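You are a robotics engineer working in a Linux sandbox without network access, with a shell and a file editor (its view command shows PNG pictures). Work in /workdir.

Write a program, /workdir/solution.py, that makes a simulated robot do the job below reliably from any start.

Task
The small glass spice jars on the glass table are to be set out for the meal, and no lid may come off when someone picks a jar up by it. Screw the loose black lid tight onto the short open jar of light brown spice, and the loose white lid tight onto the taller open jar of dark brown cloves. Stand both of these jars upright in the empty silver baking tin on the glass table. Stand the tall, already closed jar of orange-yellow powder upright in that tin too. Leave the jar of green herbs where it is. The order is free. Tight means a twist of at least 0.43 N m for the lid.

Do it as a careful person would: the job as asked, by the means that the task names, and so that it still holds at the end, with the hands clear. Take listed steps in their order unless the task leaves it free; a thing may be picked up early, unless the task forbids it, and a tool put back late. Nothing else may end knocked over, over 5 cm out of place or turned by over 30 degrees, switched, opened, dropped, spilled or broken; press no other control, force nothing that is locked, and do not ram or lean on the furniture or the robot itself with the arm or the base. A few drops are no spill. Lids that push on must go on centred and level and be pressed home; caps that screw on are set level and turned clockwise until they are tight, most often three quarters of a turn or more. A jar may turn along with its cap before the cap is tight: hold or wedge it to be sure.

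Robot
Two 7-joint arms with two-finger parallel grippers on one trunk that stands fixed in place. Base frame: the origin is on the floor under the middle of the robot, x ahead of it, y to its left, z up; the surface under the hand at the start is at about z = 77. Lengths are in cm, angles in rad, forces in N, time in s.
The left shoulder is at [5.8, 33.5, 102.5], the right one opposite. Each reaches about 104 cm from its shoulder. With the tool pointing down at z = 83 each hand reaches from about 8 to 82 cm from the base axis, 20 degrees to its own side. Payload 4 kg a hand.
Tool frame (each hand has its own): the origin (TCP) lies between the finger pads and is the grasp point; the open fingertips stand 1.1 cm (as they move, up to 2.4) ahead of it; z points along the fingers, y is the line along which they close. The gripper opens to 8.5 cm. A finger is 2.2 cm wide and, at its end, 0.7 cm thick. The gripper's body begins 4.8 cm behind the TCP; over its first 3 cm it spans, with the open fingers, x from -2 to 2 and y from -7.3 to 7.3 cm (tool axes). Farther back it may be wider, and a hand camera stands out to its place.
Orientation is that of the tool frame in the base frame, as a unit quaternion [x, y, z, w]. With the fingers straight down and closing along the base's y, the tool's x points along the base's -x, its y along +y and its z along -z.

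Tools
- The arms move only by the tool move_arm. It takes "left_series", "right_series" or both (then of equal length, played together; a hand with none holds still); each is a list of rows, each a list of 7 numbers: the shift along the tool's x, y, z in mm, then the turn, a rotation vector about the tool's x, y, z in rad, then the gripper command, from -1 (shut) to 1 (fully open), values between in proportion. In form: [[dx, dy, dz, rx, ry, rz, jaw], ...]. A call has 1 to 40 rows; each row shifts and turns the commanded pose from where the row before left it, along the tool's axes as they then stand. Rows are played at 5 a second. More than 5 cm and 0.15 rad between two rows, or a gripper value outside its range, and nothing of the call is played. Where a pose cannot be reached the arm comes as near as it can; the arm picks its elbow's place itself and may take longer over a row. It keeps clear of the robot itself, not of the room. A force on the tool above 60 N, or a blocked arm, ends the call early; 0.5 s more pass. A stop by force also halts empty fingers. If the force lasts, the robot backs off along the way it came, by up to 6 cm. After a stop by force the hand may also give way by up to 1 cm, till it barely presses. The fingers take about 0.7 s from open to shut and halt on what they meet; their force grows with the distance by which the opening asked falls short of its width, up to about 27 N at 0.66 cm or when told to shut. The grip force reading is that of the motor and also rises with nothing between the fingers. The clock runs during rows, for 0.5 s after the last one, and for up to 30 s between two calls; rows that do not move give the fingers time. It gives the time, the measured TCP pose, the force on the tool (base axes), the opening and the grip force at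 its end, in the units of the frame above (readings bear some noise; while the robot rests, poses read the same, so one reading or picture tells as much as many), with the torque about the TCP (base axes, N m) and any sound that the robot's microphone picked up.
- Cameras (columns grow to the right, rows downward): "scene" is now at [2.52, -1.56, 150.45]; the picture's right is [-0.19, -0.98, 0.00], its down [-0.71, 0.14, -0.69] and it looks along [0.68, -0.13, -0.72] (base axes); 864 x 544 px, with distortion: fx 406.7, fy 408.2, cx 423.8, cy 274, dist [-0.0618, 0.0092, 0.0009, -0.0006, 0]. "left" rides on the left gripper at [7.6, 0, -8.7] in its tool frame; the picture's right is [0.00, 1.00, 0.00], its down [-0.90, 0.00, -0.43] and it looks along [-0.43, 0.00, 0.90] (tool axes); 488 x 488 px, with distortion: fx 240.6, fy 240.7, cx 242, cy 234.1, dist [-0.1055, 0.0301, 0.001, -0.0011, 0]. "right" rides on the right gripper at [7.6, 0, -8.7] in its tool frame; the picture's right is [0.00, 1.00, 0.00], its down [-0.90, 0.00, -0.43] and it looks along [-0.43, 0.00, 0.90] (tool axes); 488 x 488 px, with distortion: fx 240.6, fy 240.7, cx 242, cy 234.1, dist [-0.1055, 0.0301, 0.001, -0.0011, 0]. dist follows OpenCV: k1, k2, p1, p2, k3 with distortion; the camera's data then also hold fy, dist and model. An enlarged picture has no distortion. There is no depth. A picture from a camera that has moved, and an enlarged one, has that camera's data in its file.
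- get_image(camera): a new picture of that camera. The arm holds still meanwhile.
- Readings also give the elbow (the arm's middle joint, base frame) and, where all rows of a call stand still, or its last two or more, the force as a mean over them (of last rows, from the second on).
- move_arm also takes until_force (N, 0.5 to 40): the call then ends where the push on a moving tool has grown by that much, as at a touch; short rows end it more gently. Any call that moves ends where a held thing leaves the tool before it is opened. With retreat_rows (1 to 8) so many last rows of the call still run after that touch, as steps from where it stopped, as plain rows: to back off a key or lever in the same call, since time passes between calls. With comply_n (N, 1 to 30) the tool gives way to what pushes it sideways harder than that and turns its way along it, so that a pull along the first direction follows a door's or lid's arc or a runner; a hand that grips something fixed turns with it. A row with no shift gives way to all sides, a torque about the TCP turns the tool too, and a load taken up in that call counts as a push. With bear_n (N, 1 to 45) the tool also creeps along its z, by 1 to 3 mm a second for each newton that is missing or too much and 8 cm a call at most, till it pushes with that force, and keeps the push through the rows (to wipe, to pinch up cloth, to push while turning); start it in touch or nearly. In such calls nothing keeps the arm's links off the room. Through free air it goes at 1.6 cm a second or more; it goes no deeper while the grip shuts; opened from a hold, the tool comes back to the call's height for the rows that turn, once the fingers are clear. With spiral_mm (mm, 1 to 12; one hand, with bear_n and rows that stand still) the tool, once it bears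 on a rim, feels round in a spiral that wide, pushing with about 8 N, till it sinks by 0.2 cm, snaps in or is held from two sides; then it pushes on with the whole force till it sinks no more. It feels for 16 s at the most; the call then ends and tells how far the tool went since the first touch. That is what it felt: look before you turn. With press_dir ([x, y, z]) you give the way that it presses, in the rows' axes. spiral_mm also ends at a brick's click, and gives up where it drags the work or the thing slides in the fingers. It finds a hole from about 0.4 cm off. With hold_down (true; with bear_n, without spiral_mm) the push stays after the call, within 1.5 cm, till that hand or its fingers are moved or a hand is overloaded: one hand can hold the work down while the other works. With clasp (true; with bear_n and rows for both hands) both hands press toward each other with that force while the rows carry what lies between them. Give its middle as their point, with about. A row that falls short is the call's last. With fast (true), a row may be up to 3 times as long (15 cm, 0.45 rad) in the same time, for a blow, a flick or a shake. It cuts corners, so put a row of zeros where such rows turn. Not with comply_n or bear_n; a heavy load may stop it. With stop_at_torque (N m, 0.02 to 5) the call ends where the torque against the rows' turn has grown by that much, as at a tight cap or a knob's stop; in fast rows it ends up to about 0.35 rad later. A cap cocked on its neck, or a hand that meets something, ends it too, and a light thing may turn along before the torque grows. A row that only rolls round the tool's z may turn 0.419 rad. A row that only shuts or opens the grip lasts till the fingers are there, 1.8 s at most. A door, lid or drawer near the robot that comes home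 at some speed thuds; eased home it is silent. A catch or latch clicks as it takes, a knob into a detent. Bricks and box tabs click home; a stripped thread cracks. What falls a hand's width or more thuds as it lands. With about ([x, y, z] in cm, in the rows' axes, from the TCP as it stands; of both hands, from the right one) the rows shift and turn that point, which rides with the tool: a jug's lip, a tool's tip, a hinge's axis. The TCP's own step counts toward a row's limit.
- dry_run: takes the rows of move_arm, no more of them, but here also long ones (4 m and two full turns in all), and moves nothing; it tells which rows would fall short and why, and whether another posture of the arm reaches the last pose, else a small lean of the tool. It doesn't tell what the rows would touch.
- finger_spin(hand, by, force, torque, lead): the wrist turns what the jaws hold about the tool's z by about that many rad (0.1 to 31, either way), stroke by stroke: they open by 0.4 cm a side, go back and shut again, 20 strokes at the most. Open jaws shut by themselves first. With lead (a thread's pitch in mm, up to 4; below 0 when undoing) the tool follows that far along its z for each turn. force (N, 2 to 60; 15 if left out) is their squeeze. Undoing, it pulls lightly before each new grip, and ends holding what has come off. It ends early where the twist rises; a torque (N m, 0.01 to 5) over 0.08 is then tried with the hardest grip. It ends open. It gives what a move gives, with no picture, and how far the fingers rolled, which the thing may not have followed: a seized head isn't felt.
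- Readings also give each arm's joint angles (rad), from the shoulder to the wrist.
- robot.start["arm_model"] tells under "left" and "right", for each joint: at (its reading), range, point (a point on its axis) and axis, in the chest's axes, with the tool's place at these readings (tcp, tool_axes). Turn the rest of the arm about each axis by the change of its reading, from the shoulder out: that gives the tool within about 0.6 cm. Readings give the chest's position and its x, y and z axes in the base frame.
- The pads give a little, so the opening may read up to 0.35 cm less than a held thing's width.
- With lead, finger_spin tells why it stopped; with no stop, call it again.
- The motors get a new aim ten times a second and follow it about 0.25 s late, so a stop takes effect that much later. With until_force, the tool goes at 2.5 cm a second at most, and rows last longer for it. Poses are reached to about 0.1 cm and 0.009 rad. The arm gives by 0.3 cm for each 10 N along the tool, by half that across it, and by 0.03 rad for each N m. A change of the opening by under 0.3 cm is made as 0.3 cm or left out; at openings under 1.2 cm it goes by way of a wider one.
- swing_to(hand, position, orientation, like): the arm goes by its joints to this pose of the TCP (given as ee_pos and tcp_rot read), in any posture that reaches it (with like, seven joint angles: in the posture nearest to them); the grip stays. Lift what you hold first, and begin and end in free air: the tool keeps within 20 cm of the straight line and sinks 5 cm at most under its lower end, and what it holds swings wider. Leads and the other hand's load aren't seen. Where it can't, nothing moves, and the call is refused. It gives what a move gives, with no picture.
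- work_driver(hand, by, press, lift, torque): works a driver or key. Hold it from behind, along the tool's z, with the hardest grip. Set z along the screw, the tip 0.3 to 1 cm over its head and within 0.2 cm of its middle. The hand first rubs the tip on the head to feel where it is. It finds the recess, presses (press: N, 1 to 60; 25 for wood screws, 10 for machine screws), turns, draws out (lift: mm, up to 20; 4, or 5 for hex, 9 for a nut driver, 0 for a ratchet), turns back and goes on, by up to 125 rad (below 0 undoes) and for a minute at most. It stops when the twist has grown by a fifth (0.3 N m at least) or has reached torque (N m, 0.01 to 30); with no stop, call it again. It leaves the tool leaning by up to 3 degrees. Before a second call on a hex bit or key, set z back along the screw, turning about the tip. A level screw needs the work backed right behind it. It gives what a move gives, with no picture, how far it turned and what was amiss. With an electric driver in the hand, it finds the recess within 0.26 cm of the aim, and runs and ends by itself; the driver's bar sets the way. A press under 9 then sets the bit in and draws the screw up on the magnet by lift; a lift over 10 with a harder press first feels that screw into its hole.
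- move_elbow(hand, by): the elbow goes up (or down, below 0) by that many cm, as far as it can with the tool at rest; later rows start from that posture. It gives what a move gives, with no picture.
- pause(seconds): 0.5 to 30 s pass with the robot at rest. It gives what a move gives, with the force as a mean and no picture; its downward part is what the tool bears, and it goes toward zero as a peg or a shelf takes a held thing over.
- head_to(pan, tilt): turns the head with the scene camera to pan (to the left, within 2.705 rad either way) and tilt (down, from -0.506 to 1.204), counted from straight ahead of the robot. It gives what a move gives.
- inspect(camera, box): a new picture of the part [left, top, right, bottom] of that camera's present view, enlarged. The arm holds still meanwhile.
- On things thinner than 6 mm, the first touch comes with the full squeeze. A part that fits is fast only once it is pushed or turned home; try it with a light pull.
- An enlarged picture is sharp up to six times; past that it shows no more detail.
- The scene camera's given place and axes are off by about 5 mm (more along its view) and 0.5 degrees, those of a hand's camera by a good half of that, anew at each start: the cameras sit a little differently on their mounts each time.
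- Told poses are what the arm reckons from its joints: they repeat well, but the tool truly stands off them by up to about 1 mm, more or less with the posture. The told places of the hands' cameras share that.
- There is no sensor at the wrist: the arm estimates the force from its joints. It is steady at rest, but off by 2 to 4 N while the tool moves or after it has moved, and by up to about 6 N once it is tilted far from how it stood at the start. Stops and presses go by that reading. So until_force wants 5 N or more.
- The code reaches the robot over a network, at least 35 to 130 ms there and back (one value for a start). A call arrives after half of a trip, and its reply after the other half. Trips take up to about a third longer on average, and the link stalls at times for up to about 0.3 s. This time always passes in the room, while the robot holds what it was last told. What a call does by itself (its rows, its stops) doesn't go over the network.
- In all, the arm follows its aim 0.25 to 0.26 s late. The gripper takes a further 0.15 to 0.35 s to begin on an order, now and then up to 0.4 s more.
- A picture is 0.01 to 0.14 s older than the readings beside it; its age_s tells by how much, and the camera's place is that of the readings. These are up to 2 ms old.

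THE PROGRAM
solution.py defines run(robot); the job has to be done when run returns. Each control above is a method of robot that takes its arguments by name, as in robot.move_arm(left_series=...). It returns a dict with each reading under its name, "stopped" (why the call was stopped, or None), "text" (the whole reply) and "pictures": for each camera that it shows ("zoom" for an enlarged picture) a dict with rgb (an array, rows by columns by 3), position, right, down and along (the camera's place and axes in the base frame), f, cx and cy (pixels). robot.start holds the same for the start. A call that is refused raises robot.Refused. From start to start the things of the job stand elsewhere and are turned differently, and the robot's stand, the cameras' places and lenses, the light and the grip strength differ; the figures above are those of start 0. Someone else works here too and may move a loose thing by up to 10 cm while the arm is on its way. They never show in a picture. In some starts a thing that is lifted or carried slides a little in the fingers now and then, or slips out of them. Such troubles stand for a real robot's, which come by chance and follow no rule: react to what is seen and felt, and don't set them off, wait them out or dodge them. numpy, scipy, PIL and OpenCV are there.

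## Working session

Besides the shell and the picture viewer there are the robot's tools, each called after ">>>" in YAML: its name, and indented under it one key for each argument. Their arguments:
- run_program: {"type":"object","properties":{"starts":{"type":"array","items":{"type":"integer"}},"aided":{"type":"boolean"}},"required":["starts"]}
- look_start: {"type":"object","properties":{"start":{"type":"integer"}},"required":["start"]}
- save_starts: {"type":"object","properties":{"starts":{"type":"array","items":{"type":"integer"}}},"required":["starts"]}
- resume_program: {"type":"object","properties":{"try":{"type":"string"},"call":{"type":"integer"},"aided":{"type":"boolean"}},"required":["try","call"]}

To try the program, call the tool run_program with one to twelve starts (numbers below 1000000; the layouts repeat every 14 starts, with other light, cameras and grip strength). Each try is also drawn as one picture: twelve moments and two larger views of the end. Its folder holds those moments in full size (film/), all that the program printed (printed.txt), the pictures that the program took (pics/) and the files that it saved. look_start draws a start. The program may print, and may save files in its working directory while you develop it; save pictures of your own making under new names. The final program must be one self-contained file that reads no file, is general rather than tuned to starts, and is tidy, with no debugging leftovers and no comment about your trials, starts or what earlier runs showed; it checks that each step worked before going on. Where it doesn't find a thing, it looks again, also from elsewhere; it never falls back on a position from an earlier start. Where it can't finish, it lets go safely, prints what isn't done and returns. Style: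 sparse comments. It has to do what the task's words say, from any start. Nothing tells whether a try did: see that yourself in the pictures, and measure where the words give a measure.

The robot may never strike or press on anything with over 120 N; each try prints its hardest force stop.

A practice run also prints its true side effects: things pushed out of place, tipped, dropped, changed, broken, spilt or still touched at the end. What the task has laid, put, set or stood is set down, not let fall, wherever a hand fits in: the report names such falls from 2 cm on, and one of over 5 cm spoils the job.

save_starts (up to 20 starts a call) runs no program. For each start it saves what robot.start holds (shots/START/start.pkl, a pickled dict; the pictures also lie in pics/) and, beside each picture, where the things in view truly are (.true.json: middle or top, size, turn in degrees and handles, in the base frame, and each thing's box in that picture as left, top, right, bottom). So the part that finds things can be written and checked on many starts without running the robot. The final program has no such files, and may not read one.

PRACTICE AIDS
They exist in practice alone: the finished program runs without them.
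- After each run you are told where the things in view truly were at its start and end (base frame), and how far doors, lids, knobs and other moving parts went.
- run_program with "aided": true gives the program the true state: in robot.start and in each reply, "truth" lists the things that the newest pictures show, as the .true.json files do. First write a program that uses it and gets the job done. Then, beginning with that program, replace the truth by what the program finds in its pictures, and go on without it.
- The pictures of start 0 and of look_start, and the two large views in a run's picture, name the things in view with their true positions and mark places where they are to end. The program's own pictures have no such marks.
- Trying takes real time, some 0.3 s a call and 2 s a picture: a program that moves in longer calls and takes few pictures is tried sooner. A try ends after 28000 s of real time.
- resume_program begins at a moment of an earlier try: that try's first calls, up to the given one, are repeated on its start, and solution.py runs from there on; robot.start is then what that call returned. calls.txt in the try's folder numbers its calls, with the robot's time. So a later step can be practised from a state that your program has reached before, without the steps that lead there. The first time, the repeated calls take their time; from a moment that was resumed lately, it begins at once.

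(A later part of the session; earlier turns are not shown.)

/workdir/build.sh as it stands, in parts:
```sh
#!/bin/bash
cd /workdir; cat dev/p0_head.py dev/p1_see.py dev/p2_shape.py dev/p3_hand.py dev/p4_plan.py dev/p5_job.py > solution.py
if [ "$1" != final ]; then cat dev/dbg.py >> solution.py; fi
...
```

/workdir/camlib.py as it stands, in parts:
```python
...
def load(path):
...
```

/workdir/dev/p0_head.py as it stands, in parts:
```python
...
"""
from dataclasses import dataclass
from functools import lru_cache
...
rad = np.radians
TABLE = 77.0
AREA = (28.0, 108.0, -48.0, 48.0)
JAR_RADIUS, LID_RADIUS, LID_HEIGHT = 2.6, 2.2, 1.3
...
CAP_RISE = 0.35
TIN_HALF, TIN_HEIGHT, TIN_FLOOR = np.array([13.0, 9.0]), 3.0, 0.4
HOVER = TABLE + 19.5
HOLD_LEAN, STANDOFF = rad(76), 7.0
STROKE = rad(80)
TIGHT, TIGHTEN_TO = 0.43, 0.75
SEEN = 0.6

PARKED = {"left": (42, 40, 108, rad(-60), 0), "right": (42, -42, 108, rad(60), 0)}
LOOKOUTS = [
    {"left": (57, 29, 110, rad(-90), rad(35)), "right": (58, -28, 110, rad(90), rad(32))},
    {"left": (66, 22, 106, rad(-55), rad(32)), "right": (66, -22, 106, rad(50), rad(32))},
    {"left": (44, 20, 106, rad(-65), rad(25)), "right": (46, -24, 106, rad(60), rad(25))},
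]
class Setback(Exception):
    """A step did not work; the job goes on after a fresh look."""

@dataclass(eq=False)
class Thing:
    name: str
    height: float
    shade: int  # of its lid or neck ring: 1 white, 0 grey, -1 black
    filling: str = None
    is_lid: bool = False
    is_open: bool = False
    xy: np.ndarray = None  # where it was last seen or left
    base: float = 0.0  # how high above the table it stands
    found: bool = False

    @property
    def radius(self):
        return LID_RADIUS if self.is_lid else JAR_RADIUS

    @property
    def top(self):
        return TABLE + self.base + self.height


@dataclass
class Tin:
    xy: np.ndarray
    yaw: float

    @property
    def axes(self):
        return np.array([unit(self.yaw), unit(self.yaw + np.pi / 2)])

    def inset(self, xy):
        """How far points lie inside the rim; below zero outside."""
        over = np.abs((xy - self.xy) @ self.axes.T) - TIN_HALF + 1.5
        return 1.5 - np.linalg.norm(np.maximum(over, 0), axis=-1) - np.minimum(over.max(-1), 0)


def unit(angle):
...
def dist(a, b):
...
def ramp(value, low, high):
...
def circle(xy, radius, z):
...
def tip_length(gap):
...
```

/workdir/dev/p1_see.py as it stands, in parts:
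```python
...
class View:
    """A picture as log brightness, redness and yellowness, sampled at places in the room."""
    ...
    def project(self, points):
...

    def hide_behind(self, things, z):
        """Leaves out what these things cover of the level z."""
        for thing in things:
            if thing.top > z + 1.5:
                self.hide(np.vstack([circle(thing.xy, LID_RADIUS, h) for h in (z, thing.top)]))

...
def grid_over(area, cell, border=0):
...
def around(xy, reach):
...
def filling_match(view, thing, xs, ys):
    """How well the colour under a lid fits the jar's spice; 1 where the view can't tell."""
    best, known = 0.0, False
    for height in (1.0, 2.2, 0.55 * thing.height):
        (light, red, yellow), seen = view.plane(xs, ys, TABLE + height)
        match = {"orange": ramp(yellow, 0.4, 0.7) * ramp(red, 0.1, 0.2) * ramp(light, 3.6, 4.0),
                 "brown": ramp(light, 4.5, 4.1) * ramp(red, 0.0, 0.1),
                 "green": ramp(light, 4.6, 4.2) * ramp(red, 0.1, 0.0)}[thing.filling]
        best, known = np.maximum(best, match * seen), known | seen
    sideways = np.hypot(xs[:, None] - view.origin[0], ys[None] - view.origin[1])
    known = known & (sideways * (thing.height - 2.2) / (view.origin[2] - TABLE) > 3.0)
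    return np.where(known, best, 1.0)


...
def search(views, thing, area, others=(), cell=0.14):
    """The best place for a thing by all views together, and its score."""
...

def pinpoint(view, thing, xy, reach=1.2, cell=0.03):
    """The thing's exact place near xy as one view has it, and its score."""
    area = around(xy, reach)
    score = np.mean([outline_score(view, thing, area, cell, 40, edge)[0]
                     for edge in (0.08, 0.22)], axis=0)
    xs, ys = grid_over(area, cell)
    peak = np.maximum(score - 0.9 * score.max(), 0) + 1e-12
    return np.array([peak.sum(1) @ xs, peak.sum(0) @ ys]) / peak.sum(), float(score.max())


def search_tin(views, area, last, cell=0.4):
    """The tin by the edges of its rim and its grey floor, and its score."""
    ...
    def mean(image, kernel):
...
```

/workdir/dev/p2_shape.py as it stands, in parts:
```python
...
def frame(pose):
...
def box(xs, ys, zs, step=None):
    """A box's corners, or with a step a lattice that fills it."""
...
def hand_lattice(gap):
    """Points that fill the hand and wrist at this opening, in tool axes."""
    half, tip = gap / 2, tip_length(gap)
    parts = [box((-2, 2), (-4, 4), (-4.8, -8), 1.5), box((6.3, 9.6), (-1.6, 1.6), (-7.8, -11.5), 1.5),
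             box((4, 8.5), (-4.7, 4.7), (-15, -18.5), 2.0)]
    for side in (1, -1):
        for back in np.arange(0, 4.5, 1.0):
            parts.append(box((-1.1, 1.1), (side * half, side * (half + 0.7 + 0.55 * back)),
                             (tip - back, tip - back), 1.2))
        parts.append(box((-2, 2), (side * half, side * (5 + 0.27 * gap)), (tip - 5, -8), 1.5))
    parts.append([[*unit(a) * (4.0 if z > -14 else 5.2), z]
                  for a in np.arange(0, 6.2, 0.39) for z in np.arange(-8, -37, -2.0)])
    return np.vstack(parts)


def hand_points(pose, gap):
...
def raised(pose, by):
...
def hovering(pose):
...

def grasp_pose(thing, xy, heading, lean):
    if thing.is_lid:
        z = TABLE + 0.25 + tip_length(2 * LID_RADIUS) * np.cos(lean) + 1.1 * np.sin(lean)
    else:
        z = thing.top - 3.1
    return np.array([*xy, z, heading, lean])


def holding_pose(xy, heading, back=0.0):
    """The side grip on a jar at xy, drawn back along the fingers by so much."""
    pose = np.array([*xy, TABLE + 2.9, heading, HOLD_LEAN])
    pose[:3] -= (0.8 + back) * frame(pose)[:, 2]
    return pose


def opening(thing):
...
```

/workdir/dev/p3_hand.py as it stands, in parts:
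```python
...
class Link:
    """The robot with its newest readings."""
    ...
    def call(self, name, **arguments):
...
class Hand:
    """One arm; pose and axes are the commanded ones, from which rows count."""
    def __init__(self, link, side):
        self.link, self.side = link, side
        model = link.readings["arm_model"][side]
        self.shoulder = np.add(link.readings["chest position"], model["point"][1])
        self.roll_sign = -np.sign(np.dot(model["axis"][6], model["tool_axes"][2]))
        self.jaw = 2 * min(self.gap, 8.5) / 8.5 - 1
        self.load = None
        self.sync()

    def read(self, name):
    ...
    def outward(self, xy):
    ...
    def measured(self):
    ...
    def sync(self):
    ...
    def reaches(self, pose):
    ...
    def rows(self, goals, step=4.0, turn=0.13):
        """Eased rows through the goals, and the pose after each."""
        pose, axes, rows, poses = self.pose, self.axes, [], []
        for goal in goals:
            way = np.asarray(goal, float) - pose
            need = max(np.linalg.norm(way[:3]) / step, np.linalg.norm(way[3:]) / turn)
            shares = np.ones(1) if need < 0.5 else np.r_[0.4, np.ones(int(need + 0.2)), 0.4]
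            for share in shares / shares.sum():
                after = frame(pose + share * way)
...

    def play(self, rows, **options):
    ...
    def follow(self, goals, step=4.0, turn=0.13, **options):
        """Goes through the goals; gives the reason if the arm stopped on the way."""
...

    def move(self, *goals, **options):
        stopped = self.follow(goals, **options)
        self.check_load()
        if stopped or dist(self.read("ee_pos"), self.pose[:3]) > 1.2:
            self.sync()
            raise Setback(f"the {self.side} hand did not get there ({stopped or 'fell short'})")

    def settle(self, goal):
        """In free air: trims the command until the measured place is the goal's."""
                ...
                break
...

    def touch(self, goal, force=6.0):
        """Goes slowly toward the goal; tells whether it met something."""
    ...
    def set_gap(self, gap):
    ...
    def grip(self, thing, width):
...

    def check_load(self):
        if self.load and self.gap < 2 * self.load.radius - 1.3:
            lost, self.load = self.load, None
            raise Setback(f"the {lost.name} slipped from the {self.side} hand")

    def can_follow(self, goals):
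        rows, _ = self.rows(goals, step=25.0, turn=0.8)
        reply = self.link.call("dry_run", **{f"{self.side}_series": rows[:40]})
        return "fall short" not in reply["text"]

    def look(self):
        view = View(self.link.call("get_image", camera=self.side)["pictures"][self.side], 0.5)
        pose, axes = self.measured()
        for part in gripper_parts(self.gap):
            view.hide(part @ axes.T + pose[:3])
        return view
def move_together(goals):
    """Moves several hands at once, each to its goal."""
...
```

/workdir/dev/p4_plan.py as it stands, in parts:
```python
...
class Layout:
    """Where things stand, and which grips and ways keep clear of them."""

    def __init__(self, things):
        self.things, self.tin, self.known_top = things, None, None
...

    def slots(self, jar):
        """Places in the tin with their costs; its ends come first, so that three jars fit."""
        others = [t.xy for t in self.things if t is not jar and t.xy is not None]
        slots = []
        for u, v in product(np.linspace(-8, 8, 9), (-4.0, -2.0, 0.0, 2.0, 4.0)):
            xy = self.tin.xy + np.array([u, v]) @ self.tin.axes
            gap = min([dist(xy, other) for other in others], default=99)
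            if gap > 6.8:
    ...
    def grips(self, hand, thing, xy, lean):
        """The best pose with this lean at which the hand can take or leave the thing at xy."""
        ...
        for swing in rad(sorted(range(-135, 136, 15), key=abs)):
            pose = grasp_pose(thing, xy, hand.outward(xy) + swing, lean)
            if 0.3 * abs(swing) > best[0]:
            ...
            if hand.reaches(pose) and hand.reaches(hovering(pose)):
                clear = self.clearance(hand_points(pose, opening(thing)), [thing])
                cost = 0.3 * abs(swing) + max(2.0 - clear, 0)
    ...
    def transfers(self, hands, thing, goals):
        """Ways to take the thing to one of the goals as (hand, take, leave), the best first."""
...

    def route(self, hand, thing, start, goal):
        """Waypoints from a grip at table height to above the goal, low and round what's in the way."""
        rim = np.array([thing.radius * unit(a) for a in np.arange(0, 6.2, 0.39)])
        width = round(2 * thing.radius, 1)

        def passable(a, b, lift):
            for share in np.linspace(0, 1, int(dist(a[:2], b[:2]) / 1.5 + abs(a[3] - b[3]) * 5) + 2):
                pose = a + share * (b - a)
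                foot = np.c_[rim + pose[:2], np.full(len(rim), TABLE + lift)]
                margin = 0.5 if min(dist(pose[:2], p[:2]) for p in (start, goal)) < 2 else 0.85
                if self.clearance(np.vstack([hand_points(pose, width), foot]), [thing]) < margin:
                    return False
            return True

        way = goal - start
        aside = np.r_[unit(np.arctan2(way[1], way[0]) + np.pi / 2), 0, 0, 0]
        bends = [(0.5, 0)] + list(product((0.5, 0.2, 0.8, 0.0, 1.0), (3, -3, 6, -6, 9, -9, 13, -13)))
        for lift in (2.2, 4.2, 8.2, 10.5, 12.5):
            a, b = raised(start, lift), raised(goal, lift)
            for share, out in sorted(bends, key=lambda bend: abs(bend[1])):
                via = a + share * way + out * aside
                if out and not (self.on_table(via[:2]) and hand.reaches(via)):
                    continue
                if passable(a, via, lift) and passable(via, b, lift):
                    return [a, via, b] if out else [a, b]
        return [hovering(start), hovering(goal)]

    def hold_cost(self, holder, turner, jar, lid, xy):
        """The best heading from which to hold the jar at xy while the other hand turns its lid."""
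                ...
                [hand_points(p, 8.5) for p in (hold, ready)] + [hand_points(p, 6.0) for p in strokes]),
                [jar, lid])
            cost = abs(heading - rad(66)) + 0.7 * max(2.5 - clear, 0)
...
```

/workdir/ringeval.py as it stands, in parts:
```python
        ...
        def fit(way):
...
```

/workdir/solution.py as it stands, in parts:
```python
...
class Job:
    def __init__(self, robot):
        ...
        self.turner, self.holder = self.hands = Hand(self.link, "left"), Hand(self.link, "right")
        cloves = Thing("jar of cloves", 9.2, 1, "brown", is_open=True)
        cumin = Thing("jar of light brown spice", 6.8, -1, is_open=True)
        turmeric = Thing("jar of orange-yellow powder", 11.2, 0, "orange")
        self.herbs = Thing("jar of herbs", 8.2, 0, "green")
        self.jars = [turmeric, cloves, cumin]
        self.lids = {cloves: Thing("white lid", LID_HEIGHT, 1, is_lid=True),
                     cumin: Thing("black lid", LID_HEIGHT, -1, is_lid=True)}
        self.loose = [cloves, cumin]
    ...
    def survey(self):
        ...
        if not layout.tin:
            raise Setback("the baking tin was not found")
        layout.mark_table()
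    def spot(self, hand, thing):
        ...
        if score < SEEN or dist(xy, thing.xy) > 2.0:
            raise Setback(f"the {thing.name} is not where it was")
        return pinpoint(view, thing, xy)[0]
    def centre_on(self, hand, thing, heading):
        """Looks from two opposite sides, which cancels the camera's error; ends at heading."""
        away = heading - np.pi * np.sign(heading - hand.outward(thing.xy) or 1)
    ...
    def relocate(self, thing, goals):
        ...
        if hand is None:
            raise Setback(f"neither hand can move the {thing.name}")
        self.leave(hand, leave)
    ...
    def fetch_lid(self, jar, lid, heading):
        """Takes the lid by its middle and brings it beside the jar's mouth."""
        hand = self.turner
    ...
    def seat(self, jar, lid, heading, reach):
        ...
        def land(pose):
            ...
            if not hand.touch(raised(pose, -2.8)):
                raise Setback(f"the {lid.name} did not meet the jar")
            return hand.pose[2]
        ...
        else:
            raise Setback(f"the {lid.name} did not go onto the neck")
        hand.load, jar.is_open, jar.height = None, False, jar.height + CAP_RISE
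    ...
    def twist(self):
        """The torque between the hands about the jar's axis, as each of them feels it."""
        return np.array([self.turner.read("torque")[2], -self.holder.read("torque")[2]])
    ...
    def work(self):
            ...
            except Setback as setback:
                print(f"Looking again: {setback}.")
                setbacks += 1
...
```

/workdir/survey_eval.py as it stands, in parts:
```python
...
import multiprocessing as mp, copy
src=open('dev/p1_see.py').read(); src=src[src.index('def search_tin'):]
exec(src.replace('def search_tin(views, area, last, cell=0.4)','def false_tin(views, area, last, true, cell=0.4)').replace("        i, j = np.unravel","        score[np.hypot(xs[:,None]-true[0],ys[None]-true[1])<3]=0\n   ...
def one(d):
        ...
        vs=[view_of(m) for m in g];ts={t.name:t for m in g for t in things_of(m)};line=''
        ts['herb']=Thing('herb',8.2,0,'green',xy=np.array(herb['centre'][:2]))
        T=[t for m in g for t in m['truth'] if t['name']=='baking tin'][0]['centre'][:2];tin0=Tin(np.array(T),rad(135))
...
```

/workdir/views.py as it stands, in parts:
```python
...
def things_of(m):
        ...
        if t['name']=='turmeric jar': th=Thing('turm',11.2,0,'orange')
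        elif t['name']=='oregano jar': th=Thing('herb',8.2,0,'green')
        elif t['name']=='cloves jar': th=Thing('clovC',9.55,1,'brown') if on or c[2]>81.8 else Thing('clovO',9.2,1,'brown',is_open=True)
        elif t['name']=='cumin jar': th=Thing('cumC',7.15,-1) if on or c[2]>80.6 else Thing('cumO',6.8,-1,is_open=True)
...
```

```bash
cd /workdir && python3 - <<'E'
p='dev/p0_head.py'; s=open(p).read()
old=s[s.index("@dataclass(eq=False)"):s.index("@dataclass\nclass Tin")]
new='''@dataclass(eq=False)
class Thing:
    name: str
    bare_height: float
    shade: int  # of its lid or neck ring: 1 white, 0 grey, -1 black
    filling: str = None
    lid: "Thing" = None  # the loose lid that belongs on it
    is_lid: bool = False
    capped: bool = False
    tight: bool = False
    found: bool = False
    xy: np.ndarray = None  # where it was last seen or left
    base: float = 0.0  # how high above the table it stands

    @property
    def is_open(self):
        return self.lid is not None and not self.capped

    @property
    def radius(self):
        return LID_RADIUS if self.is_lid else JAR_RADIUS

    @property
    def height(self):
        return self.bare_height + CAP_RISE * self.capped

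    @property
    def top(self):
        return TABLE + self.base + self.height


'''
s=s.replace(old,new)
s=s.replace("from dataclasses import dataclass","from collections import Counter\nfrom contextlib import suppress\nfrom copy import deepcopy\nfrom dataclasses import dataclass, replace")
s=s.replace("SEEN = 0.6","SEEN, SURE = 0.6, 0.75\nMAX_STEPS, MAX_FAILURES = 45, 6")
s=s.replace('''    def inset(self''','''    def floor(self, xy):
        return TIN_FLOOR * (self.inset(xy) > 0)

    def inset(self''')
open(p,'w').write(s)

p='dev/p1_see.py'; s=open(p).read()
s=s.replace(''',
                 "green": ramp(light, 4.6, 4.2) * ramp(red, 0.1, 0.0)}''','}')
s=s.replace('''def pinpoint(''','''def search_all(views, things):
    """Each thing's best place and its score; tall things first, since they hide lower ones."""
    views, placed, results = deepcopy(views), [], {}
    for thing in sorted(things, key=lambda thing: -thing.height):
        for view in views:
            view.hide_behind(placed, thing.top)
        xy, score = results[thing] = search(views, thing, AREA, placed)
        if score > SEEN:
            placed.append(replace(thing, xy=xy))
    return results


def pinpoint(''')
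s=s.replace('''    """The thing's exact place near xy as one view has it, and its score."""''','''    """The thing's exact place near xy as one view has it."""''')
s=s.replace("/ peak.sum(), float(score.max())","/ peak.sum()")
open(p,'w').write(s)

p='dev/p2_shape.py'; s=open(p).read()
s=s.replace('''"""Points that fill the hand and wrist at this opening, in tool axes."""''','''"""Points that fill the hand, its wrist and its camera's line of sight, in tool axes."""''')
s=s.replace("box((4, 8.5), (-4.7, 4.7), (-15, -18.5), 2.0)]","box((4, 8.5), (-4.7, 4.7), (-15, -18.5), 2.0), np.linspace((4, 0, -3.5), (7, 0, -8), 4)]")
old=s[s.index("def grasp_pose"):s.index("def holding_pose")]
new='''def grasp_pose(thing, xy, base, heading, lean):
    if thing.is_lid:
        z = 0.25 + tip_length(2 * LID_RADIUS) * np.cos(lean) + 1.1 * np.sin(lean)
    else:
        z = thing.height - 3.1
    return np.array([*xy, TABLE + base + z, heading, lean])


'''
s=s.replace(old,new)
open(p,'w').write(s)

p='dev/p3_hand.py'; s=open(p).read()
s=s.replace("        self.load = None\n        self.sync()","        self.load = self.taken_at = None\n        self.sync()")
s=s.replace("""            need = max(""","""            if np.abs(way).max() < 1e-3:
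                continue
            need = max(""")
old=s[s.index("    def move(self"):s.index("    def settle")]
new='''    def move(self, *goals, **options):
        stopped = self.follow(goals, **options)
        self.check_load()
        if stopped or dist(self.read("ee_pos"), self.pose[:3]) > 1.2:
            self.sync()
            raise Setback(f"the {self.side} hand did not get there ({stopped or 'fell short'})")

'''
s=s.replace(old,new)
old=s[s.index("    def check_load"):s.index("    def can_follow")]
new='''    def check_load(self):
        """Lets go of a thing that has slipped; if the fingers caught its top, lowers it first."""
        if not self.load or self.gap > 2 * self.load.radius - 0.55:
            return
        lost, self.load = self.load, None
        lost.xy = self.pose[:2]
        self.link.call("pause", seconds=0.5)
        if self.gap > 1.0:
            drop = max(self.pose[2] - self.taken_at[2] + lost.base, 0)
            self.follow([raised(self.pose, -drop)], step=0.2, until_force=5.0)
        self.set_gap(8.5)
        self.link.call("pause", seconds=1.0)
        raise Setback(f"the {lost.name} slipped from the {self.side} hand")

'''
s=s.replace(old,new)
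open(p,'w').write(s)

p='dev/p4_plan.py'; s=open(p).read()
old=s[s.index("    def __init__(self, things)"):s.index("    def slots")]
new='''    def __init__(self, jars):
        self.jars, self.tin, self.known_top = jars, None, None

    @property
    def things(self):
        return self.jars + [jar.lid for jar in self.jars if jar.is_open]

    def others(self, *skip):
        return [t for t in self.things if t.xy is not None and t not in skip]

    def mark_table(self, things):
        """The glass is hard to see, but it is there between the things that stand on it."""
        corners = self.tin.xy + box((-1, 1), (-1, 1), (0, 0))[:, :2] * TIN_HALF @ self.tin.axes
        self.known_top = Delaunay(np.vstack([corners] + [circle(t.xy, 3.0, 0)[:, :2] for t in things]))

    def on_table(self, xy):
        return self.known_top.find_simplex(xy) >= 0

    def in_tin(self, jar):
        return jar.found and self.tin.inset(jar.xy) > JAR_RADIUS - 0.6

    def clearance(self, points, *skip):
        xy, z = points[:, :2], points[:, 2]
        gaps = [np.maximum(np.abs(self.tin.inset(xy)) - 0.3, z - TABLE - TIN_HEIGHT).min()]
        gaps += [np.maximum(np.hypot(*(xy - t.xy).T) - t.radius, z - t.top).min()
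                 for t in self.others(*skip)]
        return min(gaps)

    def room(self, xy, thing):
        """The distance from xy to the nearest other thing, the tin counted as solid."""
        return min([-self.tin.inset(xy)] + [dist(xy, t.xy) - t.radius for t in self.others(thing)])

    def free_places(self, thing):
        """Places on the table with their costs; near and roomy ones are cheap."""
        places = np.array(list(product(*grid_over(AREA, 2.0))))
        rooms = [(xy, self.room(xy, thing)) for xy in places[self.on_table(places)]]
        return [(xy, 0.035 * dist(xy, thing.xy) + 0.3 * max(9 - room, 0))
                for xy, room in rooms if room > thing.radius + 3.0]

'''
s=s.replace(old,new)
s=s.replace('''        others = [t.xy for t in self.things if t is not jar and t.xy is not None]
''','').replace("min([dist(xy, other) for other in others], default=99)","min([dist(xy, other.xy) for other in self.others(jar)], default=99)")
s=s.replace("pose = grasp_pose(thing, xy, hand.outward(xy) + swing, lean)","pose = grasp_pose(thing, xy, self.tin.floor(xy), hand.outward(xy) + swing, lean)")
s=s.replace("opening(thing)), [thing])","opening(thing)), thing)").replace("foot]), [thing])","foot]), thing)").replace("                [jar, lid])","                jar, jar.lid)").replace("turner, jar, lid, xy","turner, jar, xy")
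old=s[s.index("    def route"):s.index("    def hold_cost")]
new='''    def route(self, hand, thing, start, goal):
        """Waypoints from above one grip to above another, low and round what is in the way."""
        width = round(2 * thing.radius, 1)
        standing = grasp_pose(thing, thing.xy, 0.0, 0.0, start[4])[2]

        def passable(a, b, lift):
            for share in np.linspace(0, 1, int(dist(a[:2], b[:2]) / 1.5 + abs(a[3] - b[3]) * 5) + 2):
                pose = a + share * (b - a)
                points = np.vstack([hand_points(pose, width), circle(pose[:2], thing.radius, TABLE + lift)])
                margin = 0.5 if min(dist(pose[:2], p[:2]) for p in (start, goal)) < 2 else 0.85
                if self.clearance(points, thing) < margin:
                    return False
            return True

        way = goal - start
        aside = np.r_[unit(np.arctan2(way[1], way[0]) + np.pi / 2), 0, 0, 0]
        bends = [(0.5, 0)] + list(product((0.5, 0.2, 0.8, 0.0, 1.0), (3, -3, 6, -6, 9, -9, 13, -13)))
        for lift in (2.2, 4.2, 8.6, 11.0, 12.8):
            a, b = (raised(pose, standing + lift - pose[2]) for pose in (start, goal))
            for share, out in sorted(bends, key=lambda bend: abs(bend[1])):
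                via = a + share * (b - a) + out * aside
                if out and not (self.on_table(via[:2]) and hand.reaches(via)):
                    continue
                if passable(a, via, lift) and passable(via, b, lift):
                    return [a, via, b] if out else [a, b]
        return [hovering(start), hovering(goal)]

'''
s=s.replace(old,new)
open(p,'w').write(s)
E
cat > dev/p5_job.py <<'E'
# ---------------------------------------------------------------- the job

class Job:
    def __init__(self, robot):
        self.link = Link(robot)
        self.turner, self.holder = self.hands = Hand(self.link, "left"), Hand(self.link, "right")
        self.jars = [
            Thing("jar of orange-yellow powder", 11.2, 0, "orange", tight=True),
            Thing("jar of cloves", 9.2, 1, "brown", Thing("white lid", LID_HEIGHT, 1, is_lid=True)),
            Thing("jar of light brown spice", 6.8, -1, None, Thing("black lid", LID_HEIGHT, -1, is_lid=True))]
        self.herbs = Thing("jar of herbs", 8.2, 0)
        self.layout = Layout(self.jars + [self.herbs])

    # ---- looking

    def overview(self):
        x0, x1, y0, y1 = AREA
        self.link.call("head_to", pan=0.0, tilt=0.87)
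        whole = View(self.link.call("get_image", camera="scene")["pictures"]["scene"], 1.8)
        corners = whole.project(box((x0 + 4, x1 - 10), (y0 + 16, y1 - 16), (TABLE, TABLE + 6)))
        low = np.maximum(corners.min(0), 0)
        high = np.minimum(corners.max(0), whole.image.shape[1::-1])
        zoom = self.link.call("inspect", camera="scene", box=[int(v) for v in (*low, *high)])
        return View(zoom["pictures"]["zoom"], 1.8)

    def survey(self, thorough):
        """Finds everything anew, from further lookouts as long as something is in doubt."""
        layout, views = self.layout, []
        for lookout in LOOKOUTS:
            move_together({hand: lookout[hand.side] for hand in self.hands})
            views += [hand.look() for hand in self.hands]
            if lookout is LOOKOUTS[0]:
                views.append(self.overview())
            if thorough and lookout is not LOOKOUTS[-1]:
                continue
            tin, tin_score = search_tin(views, AREA, layout.tin)
            results = search_all(views, layout.things)
            if tin_score > 0.36 and all(results[t][1] > SURE for t in results if t is not self.herbs):
                break
        if tin_score < 0.28:
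            raise Setback("the baking tin was not found")
        layout.tin = tin
        for thing, (xy, score) in results.items():
            thing.found = score > SEEN
            if thing.found and (thing.xy is None or dist(xy, thing.xy) > 1.2):
                thing.xy = xy
            if thing.found:
                thing.base = tin.floor(xy)
        for jar in self.jars:
            if jar.is_open and jar.xy is not None and results[jar.lid][1] < SURE:
                self.look_on_top(views, jar)
        if layout.known_top is None:
            layout.mark_table([t for t in layout.others(self.herbs) if t.found])

    def look_on_top(self, views, jar):
        """A lid that is not on the table may have slipped onto its jar."""
        on_top = replace(jar.lid, xy=None, base=jar.height - 0.2)
        xy, score = search(views, on_top, around(jar.xy, 2.0))
        if score > 0.7:
            jar.lid.xy, jar.lid.base, jar.lid.found, jar.found = xy, on_top.base, True, True

    def spot(self, hand, thing):
        """Where the hand's camera has the thing; it and the jars must still be where they were."""
        view, layout = hand.look(), self.layout
        for other in sorted(layout.others(hand.load, self.turner.load), key=lambda t: -t.height):
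            if other is not thing and (other.is_lid or not other.found):
                continue
            apart = [t for t in layout.others(other) if dist(t.xy, other.xy) > 4.0]
            view.hide_behind(apart, other.top)
            xy, score = search([view], other, around(other.xy, 11.0), apart)
            if other is thing:
                if score < SEEN or dist(xy, thing.xy) > 2.0:
                    raise Setback(f"the {thing.name} is not where it was")
                place = pinpoint(view, thing, xy)
            elif score > 0.8 and dist(xy, other.xy) > 2.5 and view.is_above(xy, other.top):
                raise Setback(f"the {other.name} has been moved")
        return place

    def centre_on(self, hand, thing, heading):
        """Looks from two opposite sides, which cancels the camera's error; ends at heading."""
        away = heading - np.pi * np.sign(heading - hand.outward(thing.xy) or 1)
        places = []
        for side in (away, heading):
            self.travel(hand, np.array([*thing.xy, HOVER, side, 0.0]))
            places.append(self.spot(hand, thing))
        thing.xy = np.mean(places, axis=0)

    # ---- taking and leaving

    def park(self, hand):
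        if dist(hand.pose[:3], PARKED[hand.side][:3]) > 1.0:
            hand.move(hovering(hand.pose), PARKED[hand.side])

    def make_way_for(self, hand):
        self.park(self.holder if hand is self.turner else self.turner)

    def travel(self, hand, pose):
        self.make_way_for(hand)
        hand.move(hovering(hand.pose), hovering(pose))

    def take(self, hand, thing, pose):
        above = raised(pose, thing.top + 3.2 - pose[2])
        hand.set_gap(opening(thing))
        hand.move(above, step=0.5, until_force=9.0)
        self.spot(hand, thing)
        if thing.is_lid:
            hand.settle(above)
        hand.move(pose, step=0.5, until_force=9.0)
        hand.grip(thing, 2 * thing.radius)
        hand.load, hand.taken_at = thing, pose

    def carry(self, hand, way):
        hand.move(way[0], step=1.0)
        hand.move(*way[1:], step=1.0, turn=0.1)

    def leave(self, hand, pose):
        thing = hand.load
        if not hand.touch(raised(pose, -1.5)) or hand.pose[2] > pose[2] + 1.6:
            raise Setback(f"the {thing.name} has no level place to stand")
        hand.load, thing.xy, thing.base = None, pose[:2], self.layout.tin.floor(pose[:2])
        hand.set_gap(opening(thing))
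        hand.move(raised(hand.pose, 2.0), hovering(pose), step=3.0)
        thing.xy = self.spot(hand, thing)

    def transfer(self, thing, goals):
        """Sets the thing down at one of the goals; tells whether a hand could reach both."""
        for hand, take, leave in self.layout.transfers(self.hands, thing, goals)[:8]:
            self.make_way_for(hand)
            if hand.can_follow([hovering(take), take, raised(leave, 4), leave]):
                self.travel(hand, take)
                take[:2] = thing.xy = self.spot(hand, thing)
                self.take(hand, thing, take)
                self.carry(hand, self.layout.route(hand, thing, take, leave))
                self.leave(hand, leave)
                return True
        return False

    def relocate(self, thing, fit):
        """Moves the thing to a free place on the table; fit gives a place's extra cost."""
        goals = [(xy, cost + fit(xy)) for xy, cost in self.layout.free_places(thing)
                 if dist(xy, thing.xy) > 2.0]
        if not self.transfer(thing, [goal for goal in goals if np.isfinite(goal[1])]):
            raise Setback(f"neither hand can move the {thing.name}")

    def stow(self, jar):
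        if not self.transfer(jar, self.layout.slots(jar)):
            self.relocate(jar, lambda xy: 0.15 * dist(xy, (56.0, 0.0)))

    def let_go(self):
        """Opens both hands and lifts them clear; what they carry goes back where it stood."""
        for hand in self.hands:
            if hand.load:
                hand.follow([raised(hand.pose, 1.5)], step=1.0)
                continue
            if hand.jaw < 0:
                hand.set_gap(7.0 if hand is self.turner else 8.5)
            if hand.pose[4] > rad(60):
                hand.follow([hand.pose - [*STANDOFF * frame(hand.pose)[:, 2], 0, 0]], step=1.5)
                hand.follow([hovering(hand.pose), PARKED[hand.side]])
            hand.follow([hovering(hand.pose)], step=3.0)
        for hand in self.hands:
            if hand.load:
                way = self.layout.route(hand, hand.load, hand.pose, hand.taken_at)
                hand.follow([raised(p, max(hand.pose[2] - p[2], 0)) for p in way], step=1.0)
                hand.follow([raised(hand.taken_at, -1.5)], step=0.3, until_force=6.0)
                hand.set_gap(opening(hand.load))
                hand.load = None
                hand.follow([hovering(hand.pose)], step=3.0)

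    # ---- screwing

    def fetch_lid(self, jar, heading):
        """Takes the lid by its middle and brings it beside the jar's mouth."""
        hand, lid, layout = self.turner, jar.lid, self.layout
        turn = heading if lid.base > 1 else layout.grips(hand, lid, lid.xy, 0.0)[1][3]
        self.centre_on(hand, lid, turn)
        take = grasp_pose(lid, lid.xy, lid.base, turn, 0.0)
        self.take(hand, lid, take)
        wait = grasp_pose(lid, jar.xy + 6.0 * unit(heading), jar.height + 1.8, heading, 0.0)
        way = layout.route(hand, lid, take, wait)
        self.carry(hand, [*way, raised(wait, max(way[-1][2] - wait[2], 0))])

    def hold(self, jar, heading):
        hand, ready = self.holder, holding_pose(jar.xy, heading, STANDOFF)
        hand.set_gap(8.5)
        hand.move(np.r_[hand.pose[:3], heading, 0.0], raised(ready, 12.0) - [*6 * unit(heading), 0, 0, 0])
        hand.move(raised(ready, 8.0))
        self.spot(hand, jar)
        hand.move(ready, step=1.5)
        hand.move(holding_pose(jar.xy, heading, 1.0), step=0.5, until_force=9.0)
        hand.settle(holding_pose(jar.xy, heading, 1.0))
        hand.move(holding_pose(jar.xy, heading), step=0.5)
        hand.grip(jar, 2 * JAR_RADIUS)

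    def seat(self, jar, heading):
        """Sets the lid level on the neck and lets it sink in."""
        hand, lid = self.turner, jar.lid
        above = grasp_pose(lid, jar.xy, jar.height + 1.0, heading + STROKE / 2, 0.0)
        aside = np.r_[unit(above[3]), 0, 0, 0]

        def land(pose):
            hand.move(pose, step=1.0)
            hand.settle(pose)
            if not hand.touch(raised(pose, -2.8)):
                raise Setback(f"the {lid.name} did not meet the jar")
            return hand.pose[2]

        # The lid may have slid in the fingers, so its depth counts from a touch on the rim.
        hand.move(np.r_[(above + 1.1 * aside)[:2], hand.pose[2], above[3:]], step=1.5)
        rim = land(above + 1.1 * aside)
        for shift in (0.0, 0.6, -0.6):
            hand.move(raised(hand.pose, 1.0), step=0.5)
            if land(above + shift * aside) > rim - 0.35:
                hand.play([[0.0] * 6 + [hand.jaw]] * 10, bear_n=10.0, spiral_mm=6.0)
                hand.sync()
                hand.check_load()
            if hand.pose[2] < rim - 0.35:
                hand.load, jar.capped = None, True
                return
        raise Setback(f"the {lid.name} did not go onto the neck")

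    def regrip(self, jar, heading):
        hand = self.turner
        goal = np.array([*jar.xy, jar.top + 1.25, heading, 0.0])
        hand.set_gap(5.8)
        hand.move(goal, step=1.0)
        hand.settle(goal)
        hand.grip(jar.lid, 2 * LID_RADIUS)

    def run_down(self, jar, heading):
        """Turns the lid clockwise, stroke by stroke, till it resists; gives the angle."""
        hand, turned = self.turner, 0.0
        for _ in range(9):
            self.regrip(jar, heading + STROKE / 2)
            before = hand.pose[3]
            stopped = hand.follow([hand.pose - [0, 0, 0, STROKE, 0]], bear_n=7.0, stop_at_torque=0.45)
            turned += before - hand.measured()[0][3]
            if stopped:
                break
        return turned

    def twist(self):
        """The torque between the hands about the jar's axis, as each of them feels it."""
        return np.array([self.turner.read("torque")[2], -self.holder.read("torque")[2]])

    def tighten(self, jar, heading):
        """Turns on in small steps; gives the torque that each hand felt at the end."""
        hand = self.turner
        self.regrip(jar, heading + STROKE / 2)
        self.link.call("pause", seconds=0.5)
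        rest = self.twist()
        for _ in range(30):
            hand.follow([hand.pose - [0, 0, 0, rad(2), 0]])
            felt = self.twist() - rest
            if felt.mean() > TIGHTEN_TO and felt.min() > TIGHT + 0.1:
                break
        return felt

    def try_pull(self, jar):
        hand, lid = self.turner, jar.lid
        start = hand.pose
        if not hand.touch(raised(start, 1.5), force=7.0):
            hand.load, jar.capped = lid, False
            raise Setback(f"the {lid.name} came off again")
        hand.follow([start], step=0.3)

    def close(self, jar):
        """One step toward a tight lid: makes room to work, or screws the lid on."""
        layout, lid = self.layout, jar.lid

        def hold_cost(xy):
            return layout.hold_cost(self.holder, self.turner, jar, xy)

        heading = hold_cost(jar.xy)[1]
        if heading is None or layout.in_tin(jar):
            return self.relocate(jar, lambda xy: hold_cost(xy)[0])
        if jar.is_open and lid.base < 1 and layout.grips(self.turner, lid, lid.xy, 0.0)[1] is None:
            return self.relocate(lid, lambda xy: 0 if dist(xy, self.turner.shoulder[:2]) < 63 else np.inf)
        if jar.capped or lid.base < 1:
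            self.centre_on(self.turner, jar, heading)
        if jar.is_open:
            self.fetch_lid(jar, heading)
        self.hold(jar, heading)
        if jar.is_open:
            self.seat(jar, heading)
        self.run_down(jar, heading)
        felt = self.tighten(jar, heading)
        self.try_pull(jar)
        if felt.min() < TIGHT + 0.05:
            raise Setback(f"the {lid.name} took only {felt.min():.2f} N m")
        jar.tight = True
        print(f"The {lid.name} is tightened to {felt.mean():.2f} N m.")

    # ---- the whole

    def unfinished(self):
        return [jar for jar in self.jars if not (jar.tight and self.layout.in_tin(jar))]

    def work(self):
        failures, thorough = Counter(), False
        for _ in range(MAX_STEPS):
            jar = None
            try:
                self.let_go()
                self.survey(thorough)
                ready = [jar for jar in self.unfinished() if failures[jar] < MAX_FAILURES
                         and jar.found and (not jar.is_open or jar.lid.found)]
                if not ready:
                    break
                jar, thorough = min(ready, key=lambda jar: failures[jar] // 2), False
                self.stow(jar) if jar.tight else self.close(jar)
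            except Setback as setback:
                print(f"Looking again: {setback}.")
                failures[jar] += 1
                thorough = True
                if failures[None] >= MAX_FAILURES:
                    break
        with suppress(Setback):
            self.let_go()
        for jar in self.unfinished():
            print(f"Not done: the {jar.name} is not {'in the tin' if jar.tight else 'closed tight'}.")


def run(robot):
    Job(robot).work()
E
python3 - <<'E'
p='dev/p1_see.py'; s=open(p).read()
s=s.replace('''    def hide_behind(self''','''    def is_above(self, xy, z):
        return dist(self.origin[:2], xy) < 1.2 * (self.origin[2] - z)

    def hide_behind(self''')
open(p,'w').write(s)
p='views.py'; s=open(p).read()
s=s.replace("Thing('herb',8.2,0,'green')","Thing('herb',8.2,0)").replace("is_open=True","lid=1");open(p,'w').write(s)
p='survey_eval.py'; s=open(p).read()
s=s.replace("Thing('herb',8.2,0,'green',","Thing('herb',8.2,0,");open(p,'w').write(s)
E
./build.sh x
```

```text
(no output)
```

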